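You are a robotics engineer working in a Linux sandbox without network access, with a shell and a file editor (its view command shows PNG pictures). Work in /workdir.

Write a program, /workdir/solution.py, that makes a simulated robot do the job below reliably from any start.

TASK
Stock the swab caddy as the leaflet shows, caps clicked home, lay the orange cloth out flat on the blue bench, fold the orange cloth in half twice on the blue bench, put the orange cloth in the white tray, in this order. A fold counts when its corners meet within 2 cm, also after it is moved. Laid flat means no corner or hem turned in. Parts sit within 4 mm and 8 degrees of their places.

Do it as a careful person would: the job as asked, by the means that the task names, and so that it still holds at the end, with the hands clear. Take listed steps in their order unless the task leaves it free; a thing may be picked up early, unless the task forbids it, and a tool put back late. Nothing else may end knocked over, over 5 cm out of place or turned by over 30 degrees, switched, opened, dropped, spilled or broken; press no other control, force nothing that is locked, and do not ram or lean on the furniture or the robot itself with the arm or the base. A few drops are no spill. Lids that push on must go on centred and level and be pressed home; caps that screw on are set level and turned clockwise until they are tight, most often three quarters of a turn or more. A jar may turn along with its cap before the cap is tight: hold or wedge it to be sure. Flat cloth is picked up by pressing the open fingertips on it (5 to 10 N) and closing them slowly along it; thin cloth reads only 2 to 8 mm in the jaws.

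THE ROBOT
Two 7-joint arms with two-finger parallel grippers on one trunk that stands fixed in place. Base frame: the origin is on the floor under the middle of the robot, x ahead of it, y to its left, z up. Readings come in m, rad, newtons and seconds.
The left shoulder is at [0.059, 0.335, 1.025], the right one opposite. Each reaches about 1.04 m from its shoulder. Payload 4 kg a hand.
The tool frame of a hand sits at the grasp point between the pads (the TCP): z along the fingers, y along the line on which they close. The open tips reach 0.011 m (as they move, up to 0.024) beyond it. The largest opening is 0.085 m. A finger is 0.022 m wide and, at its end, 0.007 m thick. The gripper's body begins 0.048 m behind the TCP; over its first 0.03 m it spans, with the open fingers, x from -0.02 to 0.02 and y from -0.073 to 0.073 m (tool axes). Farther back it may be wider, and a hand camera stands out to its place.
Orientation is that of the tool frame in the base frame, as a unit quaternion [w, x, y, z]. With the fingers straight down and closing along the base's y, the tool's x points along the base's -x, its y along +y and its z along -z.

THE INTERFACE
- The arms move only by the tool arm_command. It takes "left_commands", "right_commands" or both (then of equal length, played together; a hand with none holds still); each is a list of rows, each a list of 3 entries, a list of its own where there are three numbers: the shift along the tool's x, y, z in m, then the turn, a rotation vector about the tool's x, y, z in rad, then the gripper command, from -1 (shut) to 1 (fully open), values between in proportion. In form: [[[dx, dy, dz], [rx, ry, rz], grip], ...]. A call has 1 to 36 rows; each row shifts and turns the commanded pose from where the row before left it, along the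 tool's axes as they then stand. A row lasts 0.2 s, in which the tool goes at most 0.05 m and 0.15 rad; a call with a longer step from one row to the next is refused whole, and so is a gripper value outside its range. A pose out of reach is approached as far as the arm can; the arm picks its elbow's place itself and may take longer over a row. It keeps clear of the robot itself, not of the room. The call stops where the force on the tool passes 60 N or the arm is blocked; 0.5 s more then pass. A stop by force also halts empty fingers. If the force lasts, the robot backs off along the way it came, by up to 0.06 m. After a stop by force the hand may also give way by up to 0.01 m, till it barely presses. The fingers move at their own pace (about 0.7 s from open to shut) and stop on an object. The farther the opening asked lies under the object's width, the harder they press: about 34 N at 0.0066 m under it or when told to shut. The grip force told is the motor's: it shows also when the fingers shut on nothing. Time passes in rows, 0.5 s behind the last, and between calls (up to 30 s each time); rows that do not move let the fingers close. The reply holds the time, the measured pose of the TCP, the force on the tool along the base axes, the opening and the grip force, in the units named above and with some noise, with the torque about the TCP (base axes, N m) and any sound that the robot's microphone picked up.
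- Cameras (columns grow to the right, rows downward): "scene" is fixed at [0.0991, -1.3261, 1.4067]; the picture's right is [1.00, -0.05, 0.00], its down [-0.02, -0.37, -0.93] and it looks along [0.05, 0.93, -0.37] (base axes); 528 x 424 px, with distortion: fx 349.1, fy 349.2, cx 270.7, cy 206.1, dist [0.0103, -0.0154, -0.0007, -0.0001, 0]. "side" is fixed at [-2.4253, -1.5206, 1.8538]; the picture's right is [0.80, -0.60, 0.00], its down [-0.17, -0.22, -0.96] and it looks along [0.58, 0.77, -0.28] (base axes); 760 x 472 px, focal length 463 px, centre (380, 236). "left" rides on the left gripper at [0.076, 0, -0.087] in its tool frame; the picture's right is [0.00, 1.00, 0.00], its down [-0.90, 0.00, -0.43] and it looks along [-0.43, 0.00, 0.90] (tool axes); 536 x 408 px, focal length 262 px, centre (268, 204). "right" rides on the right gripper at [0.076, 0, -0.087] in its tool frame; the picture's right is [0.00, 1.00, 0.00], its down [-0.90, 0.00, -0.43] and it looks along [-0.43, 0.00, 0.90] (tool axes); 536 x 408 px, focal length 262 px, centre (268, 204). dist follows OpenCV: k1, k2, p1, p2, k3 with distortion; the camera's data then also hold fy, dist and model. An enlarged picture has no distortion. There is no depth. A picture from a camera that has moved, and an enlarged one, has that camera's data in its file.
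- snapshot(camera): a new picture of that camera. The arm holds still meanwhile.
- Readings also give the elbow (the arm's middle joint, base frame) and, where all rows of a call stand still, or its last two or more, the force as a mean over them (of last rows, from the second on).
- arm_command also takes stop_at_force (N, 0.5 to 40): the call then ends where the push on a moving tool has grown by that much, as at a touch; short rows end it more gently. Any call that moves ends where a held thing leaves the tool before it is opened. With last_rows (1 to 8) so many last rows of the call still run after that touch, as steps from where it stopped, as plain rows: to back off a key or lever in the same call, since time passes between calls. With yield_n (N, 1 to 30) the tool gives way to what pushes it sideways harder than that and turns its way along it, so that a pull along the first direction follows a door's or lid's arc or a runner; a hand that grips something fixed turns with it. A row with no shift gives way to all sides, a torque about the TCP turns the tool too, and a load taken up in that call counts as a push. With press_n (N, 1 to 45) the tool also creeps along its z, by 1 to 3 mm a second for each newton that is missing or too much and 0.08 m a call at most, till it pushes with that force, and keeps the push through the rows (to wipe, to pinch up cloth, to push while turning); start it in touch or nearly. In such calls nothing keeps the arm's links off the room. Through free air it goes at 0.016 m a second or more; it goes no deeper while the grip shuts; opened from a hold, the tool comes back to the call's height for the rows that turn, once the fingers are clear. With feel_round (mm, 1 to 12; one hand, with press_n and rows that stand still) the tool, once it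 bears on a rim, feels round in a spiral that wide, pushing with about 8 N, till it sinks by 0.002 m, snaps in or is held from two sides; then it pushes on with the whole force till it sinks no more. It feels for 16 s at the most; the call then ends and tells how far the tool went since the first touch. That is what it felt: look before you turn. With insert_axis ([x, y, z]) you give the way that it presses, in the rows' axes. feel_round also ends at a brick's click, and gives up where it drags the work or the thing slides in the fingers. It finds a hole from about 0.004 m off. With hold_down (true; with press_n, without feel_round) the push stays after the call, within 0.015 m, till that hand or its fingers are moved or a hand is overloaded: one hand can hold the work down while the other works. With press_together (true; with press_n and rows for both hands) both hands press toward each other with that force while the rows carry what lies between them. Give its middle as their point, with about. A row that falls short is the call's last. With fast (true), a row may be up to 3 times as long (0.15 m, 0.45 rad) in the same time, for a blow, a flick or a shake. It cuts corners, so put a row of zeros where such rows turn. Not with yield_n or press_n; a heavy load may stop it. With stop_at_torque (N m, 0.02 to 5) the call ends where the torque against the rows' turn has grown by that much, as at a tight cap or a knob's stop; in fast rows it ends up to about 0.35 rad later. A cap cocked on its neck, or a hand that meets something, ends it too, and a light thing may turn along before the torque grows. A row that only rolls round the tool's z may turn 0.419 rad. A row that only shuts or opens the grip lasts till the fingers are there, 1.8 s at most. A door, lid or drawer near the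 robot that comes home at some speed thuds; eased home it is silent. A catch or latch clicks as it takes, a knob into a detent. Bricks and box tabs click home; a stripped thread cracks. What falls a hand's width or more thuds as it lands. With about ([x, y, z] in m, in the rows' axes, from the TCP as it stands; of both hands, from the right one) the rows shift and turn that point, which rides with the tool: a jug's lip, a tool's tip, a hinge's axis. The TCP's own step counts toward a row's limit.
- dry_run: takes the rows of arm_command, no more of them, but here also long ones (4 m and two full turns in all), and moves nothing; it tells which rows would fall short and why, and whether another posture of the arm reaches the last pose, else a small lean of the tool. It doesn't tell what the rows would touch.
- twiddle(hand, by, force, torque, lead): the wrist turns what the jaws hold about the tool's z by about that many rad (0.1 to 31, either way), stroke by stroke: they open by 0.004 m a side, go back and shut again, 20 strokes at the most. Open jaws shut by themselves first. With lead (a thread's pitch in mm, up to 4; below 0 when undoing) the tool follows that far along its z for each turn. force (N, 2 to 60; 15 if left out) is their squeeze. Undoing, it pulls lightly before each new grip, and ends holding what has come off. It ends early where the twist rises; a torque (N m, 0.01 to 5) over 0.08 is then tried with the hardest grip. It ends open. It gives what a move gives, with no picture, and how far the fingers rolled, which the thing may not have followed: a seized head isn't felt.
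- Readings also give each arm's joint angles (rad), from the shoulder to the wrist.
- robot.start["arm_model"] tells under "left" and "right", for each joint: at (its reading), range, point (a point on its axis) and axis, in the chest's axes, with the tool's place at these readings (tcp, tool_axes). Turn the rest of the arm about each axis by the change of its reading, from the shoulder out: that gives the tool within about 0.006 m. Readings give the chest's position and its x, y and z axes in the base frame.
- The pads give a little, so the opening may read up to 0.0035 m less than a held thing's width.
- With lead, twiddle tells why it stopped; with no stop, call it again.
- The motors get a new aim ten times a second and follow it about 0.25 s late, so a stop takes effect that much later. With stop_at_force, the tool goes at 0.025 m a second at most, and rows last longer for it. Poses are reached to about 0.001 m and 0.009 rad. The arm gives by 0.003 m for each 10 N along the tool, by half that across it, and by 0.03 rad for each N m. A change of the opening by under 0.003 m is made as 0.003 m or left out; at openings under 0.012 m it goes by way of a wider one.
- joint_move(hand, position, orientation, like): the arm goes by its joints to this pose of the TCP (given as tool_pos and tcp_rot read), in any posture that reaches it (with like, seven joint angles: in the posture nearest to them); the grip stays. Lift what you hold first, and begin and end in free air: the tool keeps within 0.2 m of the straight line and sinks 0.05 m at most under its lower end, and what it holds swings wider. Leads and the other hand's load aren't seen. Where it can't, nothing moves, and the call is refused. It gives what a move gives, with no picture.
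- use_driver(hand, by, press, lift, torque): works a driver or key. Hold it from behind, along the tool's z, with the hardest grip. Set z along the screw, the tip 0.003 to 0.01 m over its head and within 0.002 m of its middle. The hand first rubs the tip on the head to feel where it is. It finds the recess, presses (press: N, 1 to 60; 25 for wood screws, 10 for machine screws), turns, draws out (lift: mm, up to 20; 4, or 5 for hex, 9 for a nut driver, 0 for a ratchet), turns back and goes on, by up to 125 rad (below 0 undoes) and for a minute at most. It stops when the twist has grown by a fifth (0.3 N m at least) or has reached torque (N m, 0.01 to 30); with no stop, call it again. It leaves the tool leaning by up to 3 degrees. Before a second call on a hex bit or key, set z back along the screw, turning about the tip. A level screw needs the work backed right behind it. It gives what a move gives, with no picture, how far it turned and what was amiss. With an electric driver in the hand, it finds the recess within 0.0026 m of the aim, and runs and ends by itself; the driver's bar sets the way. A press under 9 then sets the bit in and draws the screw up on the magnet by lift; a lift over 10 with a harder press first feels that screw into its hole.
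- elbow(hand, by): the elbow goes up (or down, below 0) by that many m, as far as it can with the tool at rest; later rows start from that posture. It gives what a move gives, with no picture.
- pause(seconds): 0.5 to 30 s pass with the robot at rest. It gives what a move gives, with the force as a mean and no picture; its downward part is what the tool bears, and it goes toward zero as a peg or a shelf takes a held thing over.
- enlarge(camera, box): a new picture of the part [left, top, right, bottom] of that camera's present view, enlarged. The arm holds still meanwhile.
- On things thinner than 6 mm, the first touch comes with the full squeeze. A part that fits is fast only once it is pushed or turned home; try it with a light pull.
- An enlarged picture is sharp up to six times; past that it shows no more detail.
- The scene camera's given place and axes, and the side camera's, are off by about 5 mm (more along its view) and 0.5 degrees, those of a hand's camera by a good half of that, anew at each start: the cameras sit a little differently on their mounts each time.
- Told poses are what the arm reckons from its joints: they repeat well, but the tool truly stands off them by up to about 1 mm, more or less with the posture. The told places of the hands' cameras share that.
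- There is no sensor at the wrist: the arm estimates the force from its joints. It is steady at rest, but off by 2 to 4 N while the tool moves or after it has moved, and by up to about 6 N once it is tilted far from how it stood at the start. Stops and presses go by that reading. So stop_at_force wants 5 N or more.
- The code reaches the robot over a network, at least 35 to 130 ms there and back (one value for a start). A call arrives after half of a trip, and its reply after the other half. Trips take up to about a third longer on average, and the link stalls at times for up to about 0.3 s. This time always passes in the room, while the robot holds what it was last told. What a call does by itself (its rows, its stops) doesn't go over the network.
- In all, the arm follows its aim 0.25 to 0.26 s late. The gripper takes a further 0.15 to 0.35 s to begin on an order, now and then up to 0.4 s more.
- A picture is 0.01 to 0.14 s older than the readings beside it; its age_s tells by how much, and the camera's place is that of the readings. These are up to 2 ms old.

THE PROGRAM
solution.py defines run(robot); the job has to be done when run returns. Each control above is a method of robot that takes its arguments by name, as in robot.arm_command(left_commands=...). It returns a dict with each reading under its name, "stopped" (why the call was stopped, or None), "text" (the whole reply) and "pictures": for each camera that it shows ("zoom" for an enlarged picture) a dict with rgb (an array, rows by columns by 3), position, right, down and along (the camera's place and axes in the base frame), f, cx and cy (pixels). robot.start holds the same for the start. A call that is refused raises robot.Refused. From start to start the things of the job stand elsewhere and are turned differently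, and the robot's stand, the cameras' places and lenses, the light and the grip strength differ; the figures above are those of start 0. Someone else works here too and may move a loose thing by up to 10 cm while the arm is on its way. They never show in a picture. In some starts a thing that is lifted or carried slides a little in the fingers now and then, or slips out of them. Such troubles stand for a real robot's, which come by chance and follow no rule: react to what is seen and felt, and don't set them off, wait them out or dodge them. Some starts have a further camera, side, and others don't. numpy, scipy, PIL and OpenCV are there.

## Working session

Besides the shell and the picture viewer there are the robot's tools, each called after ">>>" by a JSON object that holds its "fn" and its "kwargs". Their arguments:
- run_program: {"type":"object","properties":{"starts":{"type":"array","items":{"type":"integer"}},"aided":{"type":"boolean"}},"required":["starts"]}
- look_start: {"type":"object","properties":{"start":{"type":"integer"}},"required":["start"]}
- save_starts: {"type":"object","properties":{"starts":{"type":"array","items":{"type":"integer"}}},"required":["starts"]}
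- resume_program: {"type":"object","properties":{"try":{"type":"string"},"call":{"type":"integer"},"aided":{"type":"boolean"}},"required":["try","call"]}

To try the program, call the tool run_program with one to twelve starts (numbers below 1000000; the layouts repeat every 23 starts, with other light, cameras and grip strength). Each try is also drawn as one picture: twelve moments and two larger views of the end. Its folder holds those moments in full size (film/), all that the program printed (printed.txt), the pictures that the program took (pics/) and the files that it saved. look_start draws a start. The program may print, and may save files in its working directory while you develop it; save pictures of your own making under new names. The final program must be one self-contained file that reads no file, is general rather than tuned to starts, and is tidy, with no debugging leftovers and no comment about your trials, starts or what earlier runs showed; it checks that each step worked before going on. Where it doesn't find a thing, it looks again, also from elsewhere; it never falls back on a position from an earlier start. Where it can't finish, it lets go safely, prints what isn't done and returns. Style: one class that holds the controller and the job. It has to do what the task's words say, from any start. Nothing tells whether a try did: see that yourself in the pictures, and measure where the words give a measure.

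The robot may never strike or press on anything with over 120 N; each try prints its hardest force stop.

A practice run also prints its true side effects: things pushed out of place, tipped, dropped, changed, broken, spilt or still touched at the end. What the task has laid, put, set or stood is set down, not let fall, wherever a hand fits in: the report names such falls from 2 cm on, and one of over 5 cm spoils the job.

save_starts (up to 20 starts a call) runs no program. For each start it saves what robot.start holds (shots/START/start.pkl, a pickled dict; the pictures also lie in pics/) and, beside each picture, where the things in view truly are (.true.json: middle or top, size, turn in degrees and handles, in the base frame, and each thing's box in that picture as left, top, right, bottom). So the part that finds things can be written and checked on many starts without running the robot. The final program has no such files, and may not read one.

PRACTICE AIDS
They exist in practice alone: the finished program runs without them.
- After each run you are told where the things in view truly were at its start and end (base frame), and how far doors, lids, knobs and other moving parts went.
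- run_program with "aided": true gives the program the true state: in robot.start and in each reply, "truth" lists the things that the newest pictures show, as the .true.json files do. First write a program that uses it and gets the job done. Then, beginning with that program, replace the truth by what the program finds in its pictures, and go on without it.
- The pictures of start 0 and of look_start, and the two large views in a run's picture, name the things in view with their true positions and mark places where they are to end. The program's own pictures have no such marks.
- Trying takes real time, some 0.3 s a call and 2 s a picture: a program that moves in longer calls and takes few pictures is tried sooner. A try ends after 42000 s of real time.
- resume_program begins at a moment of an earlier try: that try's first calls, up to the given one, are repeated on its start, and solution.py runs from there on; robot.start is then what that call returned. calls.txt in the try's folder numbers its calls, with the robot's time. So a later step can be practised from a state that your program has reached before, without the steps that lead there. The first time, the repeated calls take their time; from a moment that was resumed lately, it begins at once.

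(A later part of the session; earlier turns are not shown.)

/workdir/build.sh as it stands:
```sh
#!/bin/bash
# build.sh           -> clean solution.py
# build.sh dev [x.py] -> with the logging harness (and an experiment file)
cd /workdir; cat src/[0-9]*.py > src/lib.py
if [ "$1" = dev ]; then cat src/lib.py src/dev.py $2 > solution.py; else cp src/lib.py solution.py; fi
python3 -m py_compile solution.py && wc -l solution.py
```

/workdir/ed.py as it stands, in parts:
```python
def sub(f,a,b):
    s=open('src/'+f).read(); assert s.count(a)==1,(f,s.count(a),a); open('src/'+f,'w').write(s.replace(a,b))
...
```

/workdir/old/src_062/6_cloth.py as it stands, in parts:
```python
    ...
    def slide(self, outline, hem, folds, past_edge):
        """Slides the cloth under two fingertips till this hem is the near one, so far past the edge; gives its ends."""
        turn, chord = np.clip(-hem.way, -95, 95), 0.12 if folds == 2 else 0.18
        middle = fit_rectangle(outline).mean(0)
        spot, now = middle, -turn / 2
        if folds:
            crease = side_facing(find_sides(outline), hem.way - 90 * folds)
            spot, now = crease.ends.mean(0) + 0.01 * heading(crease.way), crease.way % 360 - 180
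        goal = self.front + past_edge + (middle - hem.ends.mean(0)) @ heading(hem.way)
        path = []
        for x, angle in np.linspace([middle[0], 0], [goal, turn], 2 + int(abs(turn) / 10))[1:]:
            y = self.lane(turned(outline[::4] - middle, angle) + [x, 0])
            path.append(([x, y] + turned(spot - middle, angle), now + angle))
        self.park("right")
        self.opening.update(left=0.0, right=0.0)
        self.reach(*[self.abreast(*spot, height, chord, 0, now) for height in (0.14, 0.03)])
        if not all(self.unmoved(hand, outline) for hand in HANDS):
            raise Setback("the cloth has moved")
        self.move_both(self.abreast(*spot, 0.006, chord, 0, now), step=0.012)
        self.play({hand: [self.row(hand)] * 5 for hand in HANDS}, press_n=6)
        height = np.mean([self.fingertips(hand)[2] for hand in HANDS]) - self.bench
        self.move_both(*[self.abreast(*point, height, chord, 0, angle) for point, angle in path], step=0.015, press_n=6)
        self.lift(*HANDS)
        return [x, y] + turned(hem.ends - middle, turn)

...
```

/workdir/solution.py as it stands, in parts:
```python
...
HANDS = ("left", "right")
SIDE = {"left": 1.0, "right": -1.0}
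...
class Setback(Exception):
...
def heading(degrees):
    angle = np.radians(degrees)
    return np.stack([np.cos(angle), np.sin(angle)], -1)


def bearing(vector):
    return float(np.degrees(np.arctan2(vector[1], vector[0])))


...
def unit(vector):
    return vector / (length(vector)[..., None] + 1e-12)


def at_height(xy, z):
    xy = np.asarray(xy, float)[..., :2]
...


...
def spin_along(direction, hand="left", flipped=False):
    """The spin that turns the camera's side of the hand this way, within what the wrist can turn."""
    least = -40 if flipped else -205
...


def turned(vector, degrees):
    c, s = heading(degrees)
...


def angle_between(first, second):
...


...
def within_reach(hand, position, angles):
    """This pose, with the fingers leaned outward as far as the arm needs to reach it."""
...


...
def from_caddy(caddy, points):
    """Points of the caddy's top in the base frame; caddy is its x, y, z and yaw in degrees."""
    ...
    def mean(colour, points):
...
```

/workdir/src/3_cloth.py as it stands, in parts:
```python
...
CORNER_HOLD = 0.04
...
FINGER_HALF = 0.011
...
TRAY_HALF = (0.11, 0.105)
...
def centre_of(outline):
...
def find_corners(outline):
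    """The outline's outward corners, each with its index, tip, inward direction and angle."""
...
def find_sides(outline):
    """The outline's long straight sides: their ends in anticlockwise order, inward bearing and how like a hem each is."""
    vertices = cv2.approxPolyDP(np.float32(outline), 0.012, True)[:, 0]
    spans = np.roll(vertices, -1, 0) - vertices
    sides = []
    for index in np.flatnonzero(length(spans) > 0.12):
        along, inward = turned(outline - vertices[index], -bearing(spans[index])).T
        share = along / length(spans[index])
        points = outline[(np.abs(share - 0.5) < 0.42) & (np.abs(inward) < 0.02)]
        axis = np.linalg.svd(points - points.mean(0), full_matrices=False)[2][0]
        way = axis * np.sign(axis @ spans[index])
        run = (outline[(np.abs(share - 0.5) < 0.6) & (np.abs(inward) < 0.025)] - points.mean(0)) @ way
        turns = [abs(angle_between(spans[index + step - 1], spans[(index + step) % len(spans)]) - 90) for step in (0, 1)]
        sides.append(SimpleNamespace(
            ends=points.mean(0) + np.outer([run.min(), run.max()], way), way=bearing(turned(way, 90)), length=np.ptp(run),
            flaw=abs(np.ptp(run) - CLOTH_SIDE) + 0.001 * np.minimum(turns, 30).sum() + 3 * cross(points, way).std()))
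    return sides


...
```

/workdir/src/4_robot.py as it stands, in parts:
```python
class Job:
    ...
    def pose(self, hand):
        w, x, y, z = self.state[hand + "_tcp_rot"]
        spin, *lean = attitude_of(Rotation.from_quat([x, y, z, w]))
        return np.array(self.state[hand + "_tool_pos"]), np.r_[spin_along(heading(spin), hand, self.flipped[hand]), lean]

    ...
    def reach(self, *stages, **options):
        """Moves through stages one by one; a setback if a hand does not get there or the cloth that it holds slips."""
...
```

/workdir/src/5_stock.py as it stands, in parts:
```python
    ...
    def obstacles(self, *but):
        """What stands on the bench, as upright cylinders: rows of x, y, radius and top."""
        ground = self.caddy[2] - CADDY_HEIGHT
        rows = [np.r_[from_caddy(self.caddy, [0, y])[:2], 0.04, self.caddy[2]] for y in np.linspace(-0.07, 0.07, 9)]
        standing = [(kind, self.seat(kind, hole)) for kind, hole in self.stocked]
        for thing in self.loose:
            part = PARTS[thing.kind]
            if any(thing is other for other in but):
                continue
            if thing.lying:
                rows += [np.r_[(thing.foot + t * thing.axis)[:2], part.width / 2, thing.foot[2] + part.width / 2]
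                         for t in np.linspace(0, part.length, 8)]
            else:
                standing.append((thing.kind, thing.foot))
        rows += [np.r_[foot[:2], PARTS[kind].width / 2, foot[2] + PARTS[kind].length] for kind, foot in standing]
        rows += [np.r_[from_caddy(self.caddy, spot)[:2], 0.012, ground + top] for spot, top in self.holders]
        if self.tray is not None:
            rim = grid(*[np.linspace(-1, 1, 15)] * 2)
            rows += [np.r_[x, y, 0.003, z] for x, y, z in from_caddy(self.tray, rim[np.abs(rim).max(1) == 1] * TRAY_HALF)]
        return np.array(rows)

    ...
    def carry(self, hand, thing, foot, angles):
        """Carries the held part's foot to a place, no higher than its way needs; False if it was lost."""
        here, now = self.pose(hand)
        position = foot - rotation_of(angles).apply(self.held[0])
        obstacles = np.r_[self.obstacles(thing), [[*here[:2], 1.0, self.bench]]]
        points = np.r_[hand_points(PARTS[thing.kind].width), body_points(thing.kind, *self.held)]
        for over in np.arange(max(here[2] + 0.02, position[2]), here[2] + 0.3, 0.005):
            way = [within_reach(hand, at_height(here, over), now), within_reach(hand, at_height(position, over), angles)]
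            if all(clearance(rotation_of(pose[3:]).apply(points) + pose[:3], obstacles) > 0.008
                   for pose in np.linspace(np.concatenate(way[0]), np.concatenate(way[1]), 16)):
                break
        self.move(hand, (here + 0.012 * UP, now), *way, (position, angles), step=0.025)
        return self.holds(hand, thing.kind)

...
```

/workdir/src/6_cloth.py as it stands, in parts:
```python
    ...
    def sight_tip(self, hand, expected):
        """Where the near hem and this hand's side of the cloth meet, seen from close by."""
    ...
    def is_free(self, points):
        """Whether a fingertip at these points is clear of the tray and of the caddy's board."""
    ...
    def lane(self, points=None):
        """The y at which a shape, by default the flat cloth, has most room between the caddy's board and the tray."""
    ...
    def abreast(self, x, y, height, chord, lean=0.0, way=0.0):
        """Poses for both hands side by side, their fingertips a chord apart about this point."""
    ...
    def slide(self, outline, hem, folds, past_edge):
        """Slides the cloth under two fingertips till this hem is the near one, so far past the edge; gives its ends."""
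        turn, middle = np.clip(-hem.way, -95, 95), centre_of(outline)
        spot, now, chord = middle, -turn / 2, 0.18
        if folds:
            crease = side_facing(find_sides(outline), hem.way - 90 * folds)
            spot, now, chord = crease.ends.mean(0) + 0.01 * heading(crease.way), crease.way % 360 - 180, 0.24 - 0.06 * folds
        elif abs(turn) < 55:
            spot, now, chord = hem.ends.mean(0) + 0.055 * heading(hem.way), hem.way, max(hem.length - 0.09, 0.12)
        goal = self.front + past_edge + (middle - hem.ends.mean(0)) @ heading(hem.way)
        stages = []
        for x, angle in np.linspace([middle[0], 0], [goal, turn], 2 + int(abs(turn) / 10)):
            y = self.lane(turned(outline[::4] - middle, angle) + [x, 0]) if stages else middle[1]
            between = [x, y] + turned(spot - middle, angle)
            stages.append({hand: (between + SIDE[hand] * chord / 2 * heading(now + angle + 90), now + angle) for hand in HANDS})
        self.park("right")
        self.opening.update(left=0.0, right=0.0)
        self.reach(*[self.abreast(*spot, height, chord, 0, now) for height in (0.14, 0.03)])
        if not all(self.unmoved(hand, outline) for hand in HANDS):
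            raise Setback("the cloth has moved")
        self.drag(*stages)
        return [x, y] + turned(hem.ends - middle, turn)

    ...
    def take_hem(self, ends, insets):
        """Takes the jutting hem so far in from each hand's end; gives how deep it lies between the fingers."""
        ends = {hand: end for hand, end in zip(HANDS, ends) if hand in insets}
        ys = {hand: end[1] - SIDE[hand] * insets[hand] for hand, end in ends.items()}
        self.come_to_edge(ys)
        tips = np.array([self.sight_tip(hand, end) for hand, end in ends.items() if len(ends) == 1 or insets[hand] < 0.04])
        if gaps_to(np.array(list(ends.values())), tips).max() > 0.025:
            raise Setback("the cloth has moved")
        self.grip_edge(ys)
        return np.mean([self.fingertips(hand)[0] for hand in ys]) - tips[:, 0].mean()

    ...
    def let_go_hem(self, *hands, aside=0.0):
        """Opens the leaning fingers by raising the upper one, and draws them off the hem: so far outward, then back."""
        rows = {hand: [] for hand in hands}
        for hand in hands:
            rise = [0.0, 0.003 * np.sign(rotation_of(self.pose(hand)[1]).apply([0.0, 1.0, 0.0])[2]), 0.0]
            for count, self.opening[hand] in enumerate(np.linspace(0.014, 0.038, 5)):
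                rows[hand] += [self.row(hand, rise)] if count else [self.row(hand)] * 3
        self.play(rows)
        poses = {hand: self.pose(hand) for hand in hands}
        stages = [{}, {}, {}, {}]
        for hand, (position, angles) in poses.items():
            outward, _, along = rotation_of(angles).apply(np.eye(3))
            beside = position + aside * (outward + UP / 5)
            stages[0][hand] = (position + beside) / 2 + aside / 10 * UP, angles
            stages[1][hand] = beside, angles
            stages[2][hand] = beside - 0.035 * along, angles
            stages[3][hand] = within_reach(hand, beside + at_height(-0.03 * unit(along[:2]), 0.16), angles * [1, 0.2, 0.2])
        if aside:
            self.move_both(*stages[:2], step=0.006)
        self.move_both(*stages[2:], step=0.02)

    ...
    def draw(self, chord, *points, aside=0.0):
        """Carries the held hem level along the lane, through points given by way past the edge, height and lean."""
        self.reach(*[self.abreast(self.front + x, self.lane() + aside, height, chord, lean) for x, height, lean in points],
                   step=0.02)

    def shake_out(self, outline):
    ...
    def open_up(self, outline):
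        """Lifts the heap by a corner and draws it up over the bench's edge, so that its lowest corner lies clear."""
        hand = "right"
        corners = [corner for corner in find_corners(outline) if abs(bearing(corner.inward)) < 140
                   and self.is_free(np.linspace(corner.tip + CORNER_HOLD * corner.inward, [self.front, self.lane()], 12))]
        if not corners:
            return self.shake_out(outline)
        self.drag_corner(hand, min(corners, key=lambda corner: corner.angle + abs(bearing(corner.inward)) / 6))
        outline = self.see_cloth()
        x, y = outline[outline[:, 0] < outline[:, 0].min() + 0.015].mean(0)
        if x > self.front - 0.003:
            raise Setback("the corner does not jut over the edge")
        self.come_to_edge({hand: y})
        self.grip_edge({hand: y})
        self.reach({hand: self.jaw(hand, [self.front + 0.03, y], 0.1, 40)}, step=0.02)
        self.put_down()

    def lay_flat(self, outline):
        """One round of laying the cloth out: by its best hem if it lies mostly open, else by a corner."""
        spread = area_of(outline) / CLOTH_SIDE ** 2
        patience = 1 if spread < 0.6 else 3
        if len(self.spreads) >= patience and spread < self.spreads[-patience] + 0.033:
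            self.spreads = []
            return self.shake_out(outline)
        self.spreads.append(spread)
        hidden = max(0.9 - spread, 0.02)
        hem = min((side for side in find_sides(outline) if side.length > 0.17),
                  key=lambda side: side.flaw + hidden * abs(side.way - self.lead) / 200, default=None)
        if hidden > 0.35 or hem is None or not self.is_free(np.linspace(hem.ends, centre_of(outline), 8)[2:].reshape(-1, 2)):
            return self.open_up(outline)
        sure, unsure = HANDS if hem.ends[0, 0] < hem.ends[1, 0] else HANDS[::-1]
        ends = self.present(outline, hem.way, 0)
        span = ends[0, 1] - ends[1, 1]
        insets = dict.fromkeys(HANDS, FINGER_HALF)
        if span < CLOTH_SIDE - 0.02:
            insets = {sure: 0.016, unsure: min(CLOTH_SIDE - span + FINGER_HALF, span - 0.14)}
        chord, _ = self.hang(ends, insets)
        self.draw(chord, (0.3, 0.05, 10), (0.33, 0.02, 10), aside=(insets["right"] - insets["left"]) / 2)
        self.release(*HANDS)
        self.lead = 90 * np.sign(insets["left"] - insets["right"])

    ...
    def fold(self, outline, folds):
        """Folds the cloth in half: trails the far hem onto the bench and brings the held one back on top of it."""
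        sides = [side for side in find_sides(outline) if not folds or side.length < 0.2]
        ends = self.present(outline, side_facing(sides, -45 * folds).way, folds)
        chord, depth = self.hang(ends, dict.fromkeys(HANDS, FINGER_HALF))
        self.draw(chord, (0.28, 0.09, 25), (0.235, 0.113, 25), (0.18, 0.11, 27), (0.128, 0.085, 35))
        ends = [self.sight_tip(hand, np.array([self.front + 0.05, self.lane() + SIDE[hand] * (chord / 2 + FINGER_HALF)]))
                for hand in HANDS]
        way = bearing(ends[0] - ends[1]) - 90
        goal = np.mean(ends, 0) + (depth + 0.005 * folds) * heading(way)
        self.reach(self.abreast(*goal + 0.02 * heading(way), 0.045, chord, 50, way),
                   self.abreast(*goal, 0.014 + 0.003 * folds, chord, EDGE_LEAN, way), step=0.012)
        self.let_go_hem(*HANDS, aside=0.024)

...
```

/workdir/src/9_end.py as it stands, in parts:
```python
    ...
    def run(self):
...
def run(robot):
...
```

```bash
cd /workdir && python3 - <<'E'
from ed import *
sub('3_cloth.py',"The outline's long straight sides: their ends in anticlockwise order, inward bearing and how like a hem each is.","The outline's long straight sides: their ends, anticlockwise, their inward bearing and how unlike a hem.")
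sub('3_cloth.py',"        turns = [abs(angle_between(spans[index + step - 1], spans[(index + step) % len(spans)]) - 90) for step in (0, 1)]","        turns = [abs(angle_between(spans[at - 1], spans[at % len(spans)]) - 90) for at in (index, index + 1)]")
sub('3_cloth.py',"""            ends=points.mean(0) + np.outer([run.min(), run.max()], way), way=bearing(turned(way, 90)), length=np.ptp(run),
""","""            ends=points.mean(0) + np.outer([run.min(), run.max()], way),
            way=bearing(turned(way, 90)), length=np.ptp(run),
""")
sub('4_robot.py',"""        return np.array(self.state[hand + "_tool_pos"]), np.r_[spin_along(heading(spin), hand, self.flipped[hand]), lean]""","""        spin = spin_along(heading(spin), hand, self.flipped[hand])
        return np.array(self.state[hand + "_tool_pos"]), np.r_[spin, lean]""")
sub('5_stock.py',"""            rows += [np.r_[x, y, 0.003, z] for x, y, z in from_caddy(self.tray, rim[np.abs(rim).max(1) == 1] * TRAY_HALF)]""","""            rim = from_caddy(self.tray, rim[np.abs(rim).max(1) == 1] * TRAY_HALF)
            rows += [np.r_[x, y, 0.003, z] for x, y, z in rim]""")
sub('5_stock.py',"""            way = [within_reach(hand, at_height(here, over), now), within_reach(hand, at_height(position, over), angles)]""","""            way = [within_reach(hand, at_height(end, over), turn) for end, turn in ((here, now), (position, angles))]""")
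sub('6_cloth.py',"""            spot, now, chord = crease.ends.mean(0) + 0.01 * heading(crease.way), crease.way % 360 - 180, 0.24 - 0.06 * folds
""","""            spot, now = crease.ends.mean(0) + 0.01 * heading(crease.way), crease.way % 360 - 180
            chord = 0.24 - 0.06 * folds
""")
sub('6_cloth.py',"""            stages.append({hand: (between + SIDE[hand] * chord / 2 * heading(now + angle + 90), now + angle) for hand in HANDS})
""","""            half = chord / 2 * heading(now + angle + 90)
            stages.append({hand: (between + SIDE[hand] * half, now + angle) for hand in HANDS})
""")
sub('6_cloth.py',"""        tips = np.array([self.sight_tip(hand, end) for hand, end in ends.items() if len(ends) == 1 or insets[hand] < 0.04])
""","""        tips = np.array([self.sight_tip(hand, end) for hand, end in ends.items() if insets[hand] < 0.04])
""")
sub('6_cloth.py',"""        ends = {hand: end for hand, end in zip(HANDS, ends) if hand in insets}
""","""        ends = dict(zip(HANDS, ends))
""")
sub('6_cloth.py',"""            stages[3][hand] = within_reach(hand, beside + at_height(-0.03 * unit(along[:2]), 0.16), angles * [1, 0.2, 0.2])
""","""            above = beside + at_height(-0.03 * unit(along[:2]), 0.16)
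            stages[3][hand] = within_reach(hand, above, angles * [1, 0.2, 0.2])
""")
sub('6_cloth.py',"""        self.reach(*[self.abreast(self.front + x, self.lane() + aside, height, chord, lean) for x, height, lean in points],
                   step=0.02)
""","""        y = self.lane() + aside
        self.reach(*[self.abreast(self.front + x, y, height, chord, lean) for x, height, lean in points], step=0.02)
""")
sub('6_cloth.py',"""        corners = [corner for corner in find_corners(outline) if abs(bearing(corner.inward)) < 140
                   and self.is_free(np.linspace(corner.tip + CORNER_HOLD * corner.inward, [self.front, self.lane()], 12))]
""","""        goal = [self.front, self.lane()]
        corners = [corner for corner in find_corners(outline) if abs(bearing(corner.inward)) < 140
                   and self.is_free(np.linspace(corner.tip + CORNER_HOLD * corner.inward, goal, 12))]
""")
sub('6_cloth.py',"""        if hidden > 0.35 or hem is None or not self.is_free(np.linspace(hem.ends, centre_of(outline), 8)[2:].reshape(-1, 2)):
""","""        if (hidden > 0.35 or hem is None
                or not self.is_free(np.linspace(hem.ends, centre_of(outline), 8)[2:].reshape(-1, 2))):
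""")
sub('6_cloth.py',"""        ends = [self.sight_tip(hand, np.array([self.front + 0.05, self.lane() + SIDE[hand] * (chord / 2 + FINGER_HALF)]))
                for hand in HANDS]
""","""        middle = np.array([self.front + 0.05, self.lane()])
        ends = [self.sight_tip(hand, middle + [0.0, SIDE[hand] * (chord / 2 + FINGER_HALF)]) for hand in HANDS]
""")
s=open('src/4_robot.py').read().rstrip('\n')+'\n\n'; open('src/4_robot.py','w').write(s)
for f in ['9_end.py']:
    s=open('src/'+f).read(); open('src/'+f,'w').write('\n'+s.lstrip('\n'))
E
./build.sh; awk 'length>120{print FILENAME":"FNR": "length}' src/[0-9]*.py; grep -n "take_hem\|insets" src/6_cloth.py; awk 'BEGIN{b=0} /^$/{b++;next} {if(b>1 && $0 ~ /^    /) print NR": double blank before "$0; b=0}' solution.py
```

```text
1709 solution.py
210:    def take_hem(self, ends, insets):
213:        ys = {hand: end[1] - SIDE[hand] * insets[hand] for hand, end in ends.items()}
215:        tips = np.array([self.sight_tip(hand, end) for hand, end in ends.items() if insets[hand] < 0.04])
221:    def hang(self, ends, insets):
223:        chord, depth = ends[0, 1] - ends[1, 1] - sum(insets.values()), self.take_hem(ends, insets)
224:        aside = (insets["right"] - insets["left"]) / 2
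329:        insets = dict.fromkeys(HANDS, FINGER_HALF)
331:            insets = {sure: 0.016, unsure: min(CLOTH_SIDE - span + FINGER_HALF, span - 0.14)}
332:        chord, _ = self.hang(ends, insets)
333:        self.draw(chord, (0.3, 0.05, 10), (0.33, 0.02, 10), aside=(insets["right"] - insets["left"]) / 2)
335:        self.lead = 90 * np.sign(insets["left"] - insets["right"])
400:        insets = {"left": FINGER_HALF, "right": 0.016}
401:        chord = ends[0, 1] - ends[1, 1] - sum(insets.values())
402:        self.take_hem(ends, insets)
1233: double blank before     # ------------------------------------------------------------ seeing the cloth
```

```bash
cd /workdir && python3 - <<'E'
s=open('src/5_stock.py').read(); open('src/5_stock.py','w').write(s.rstrip('\n')+'\n')
s=open('src/6_cloth.py').read(); open('src/6_cloth.py','w').write('\n'+s.strip('\n')+'\n')
E
./build.sh;  awk 'BEGIN{b=0} /^$/{b++;next} {if(b>1 && $0 ~ /^    /) print NR": double blank before "$0; b=0}' solution.py; df -h /workdir | tail -1; du -sh runs; ./build.sh dev "x_cl.py"
```

```text
1708 solution.py
/dev/vda        252G  7.2G   74G   9% /
5.6G	runs
1803 solution.py
```

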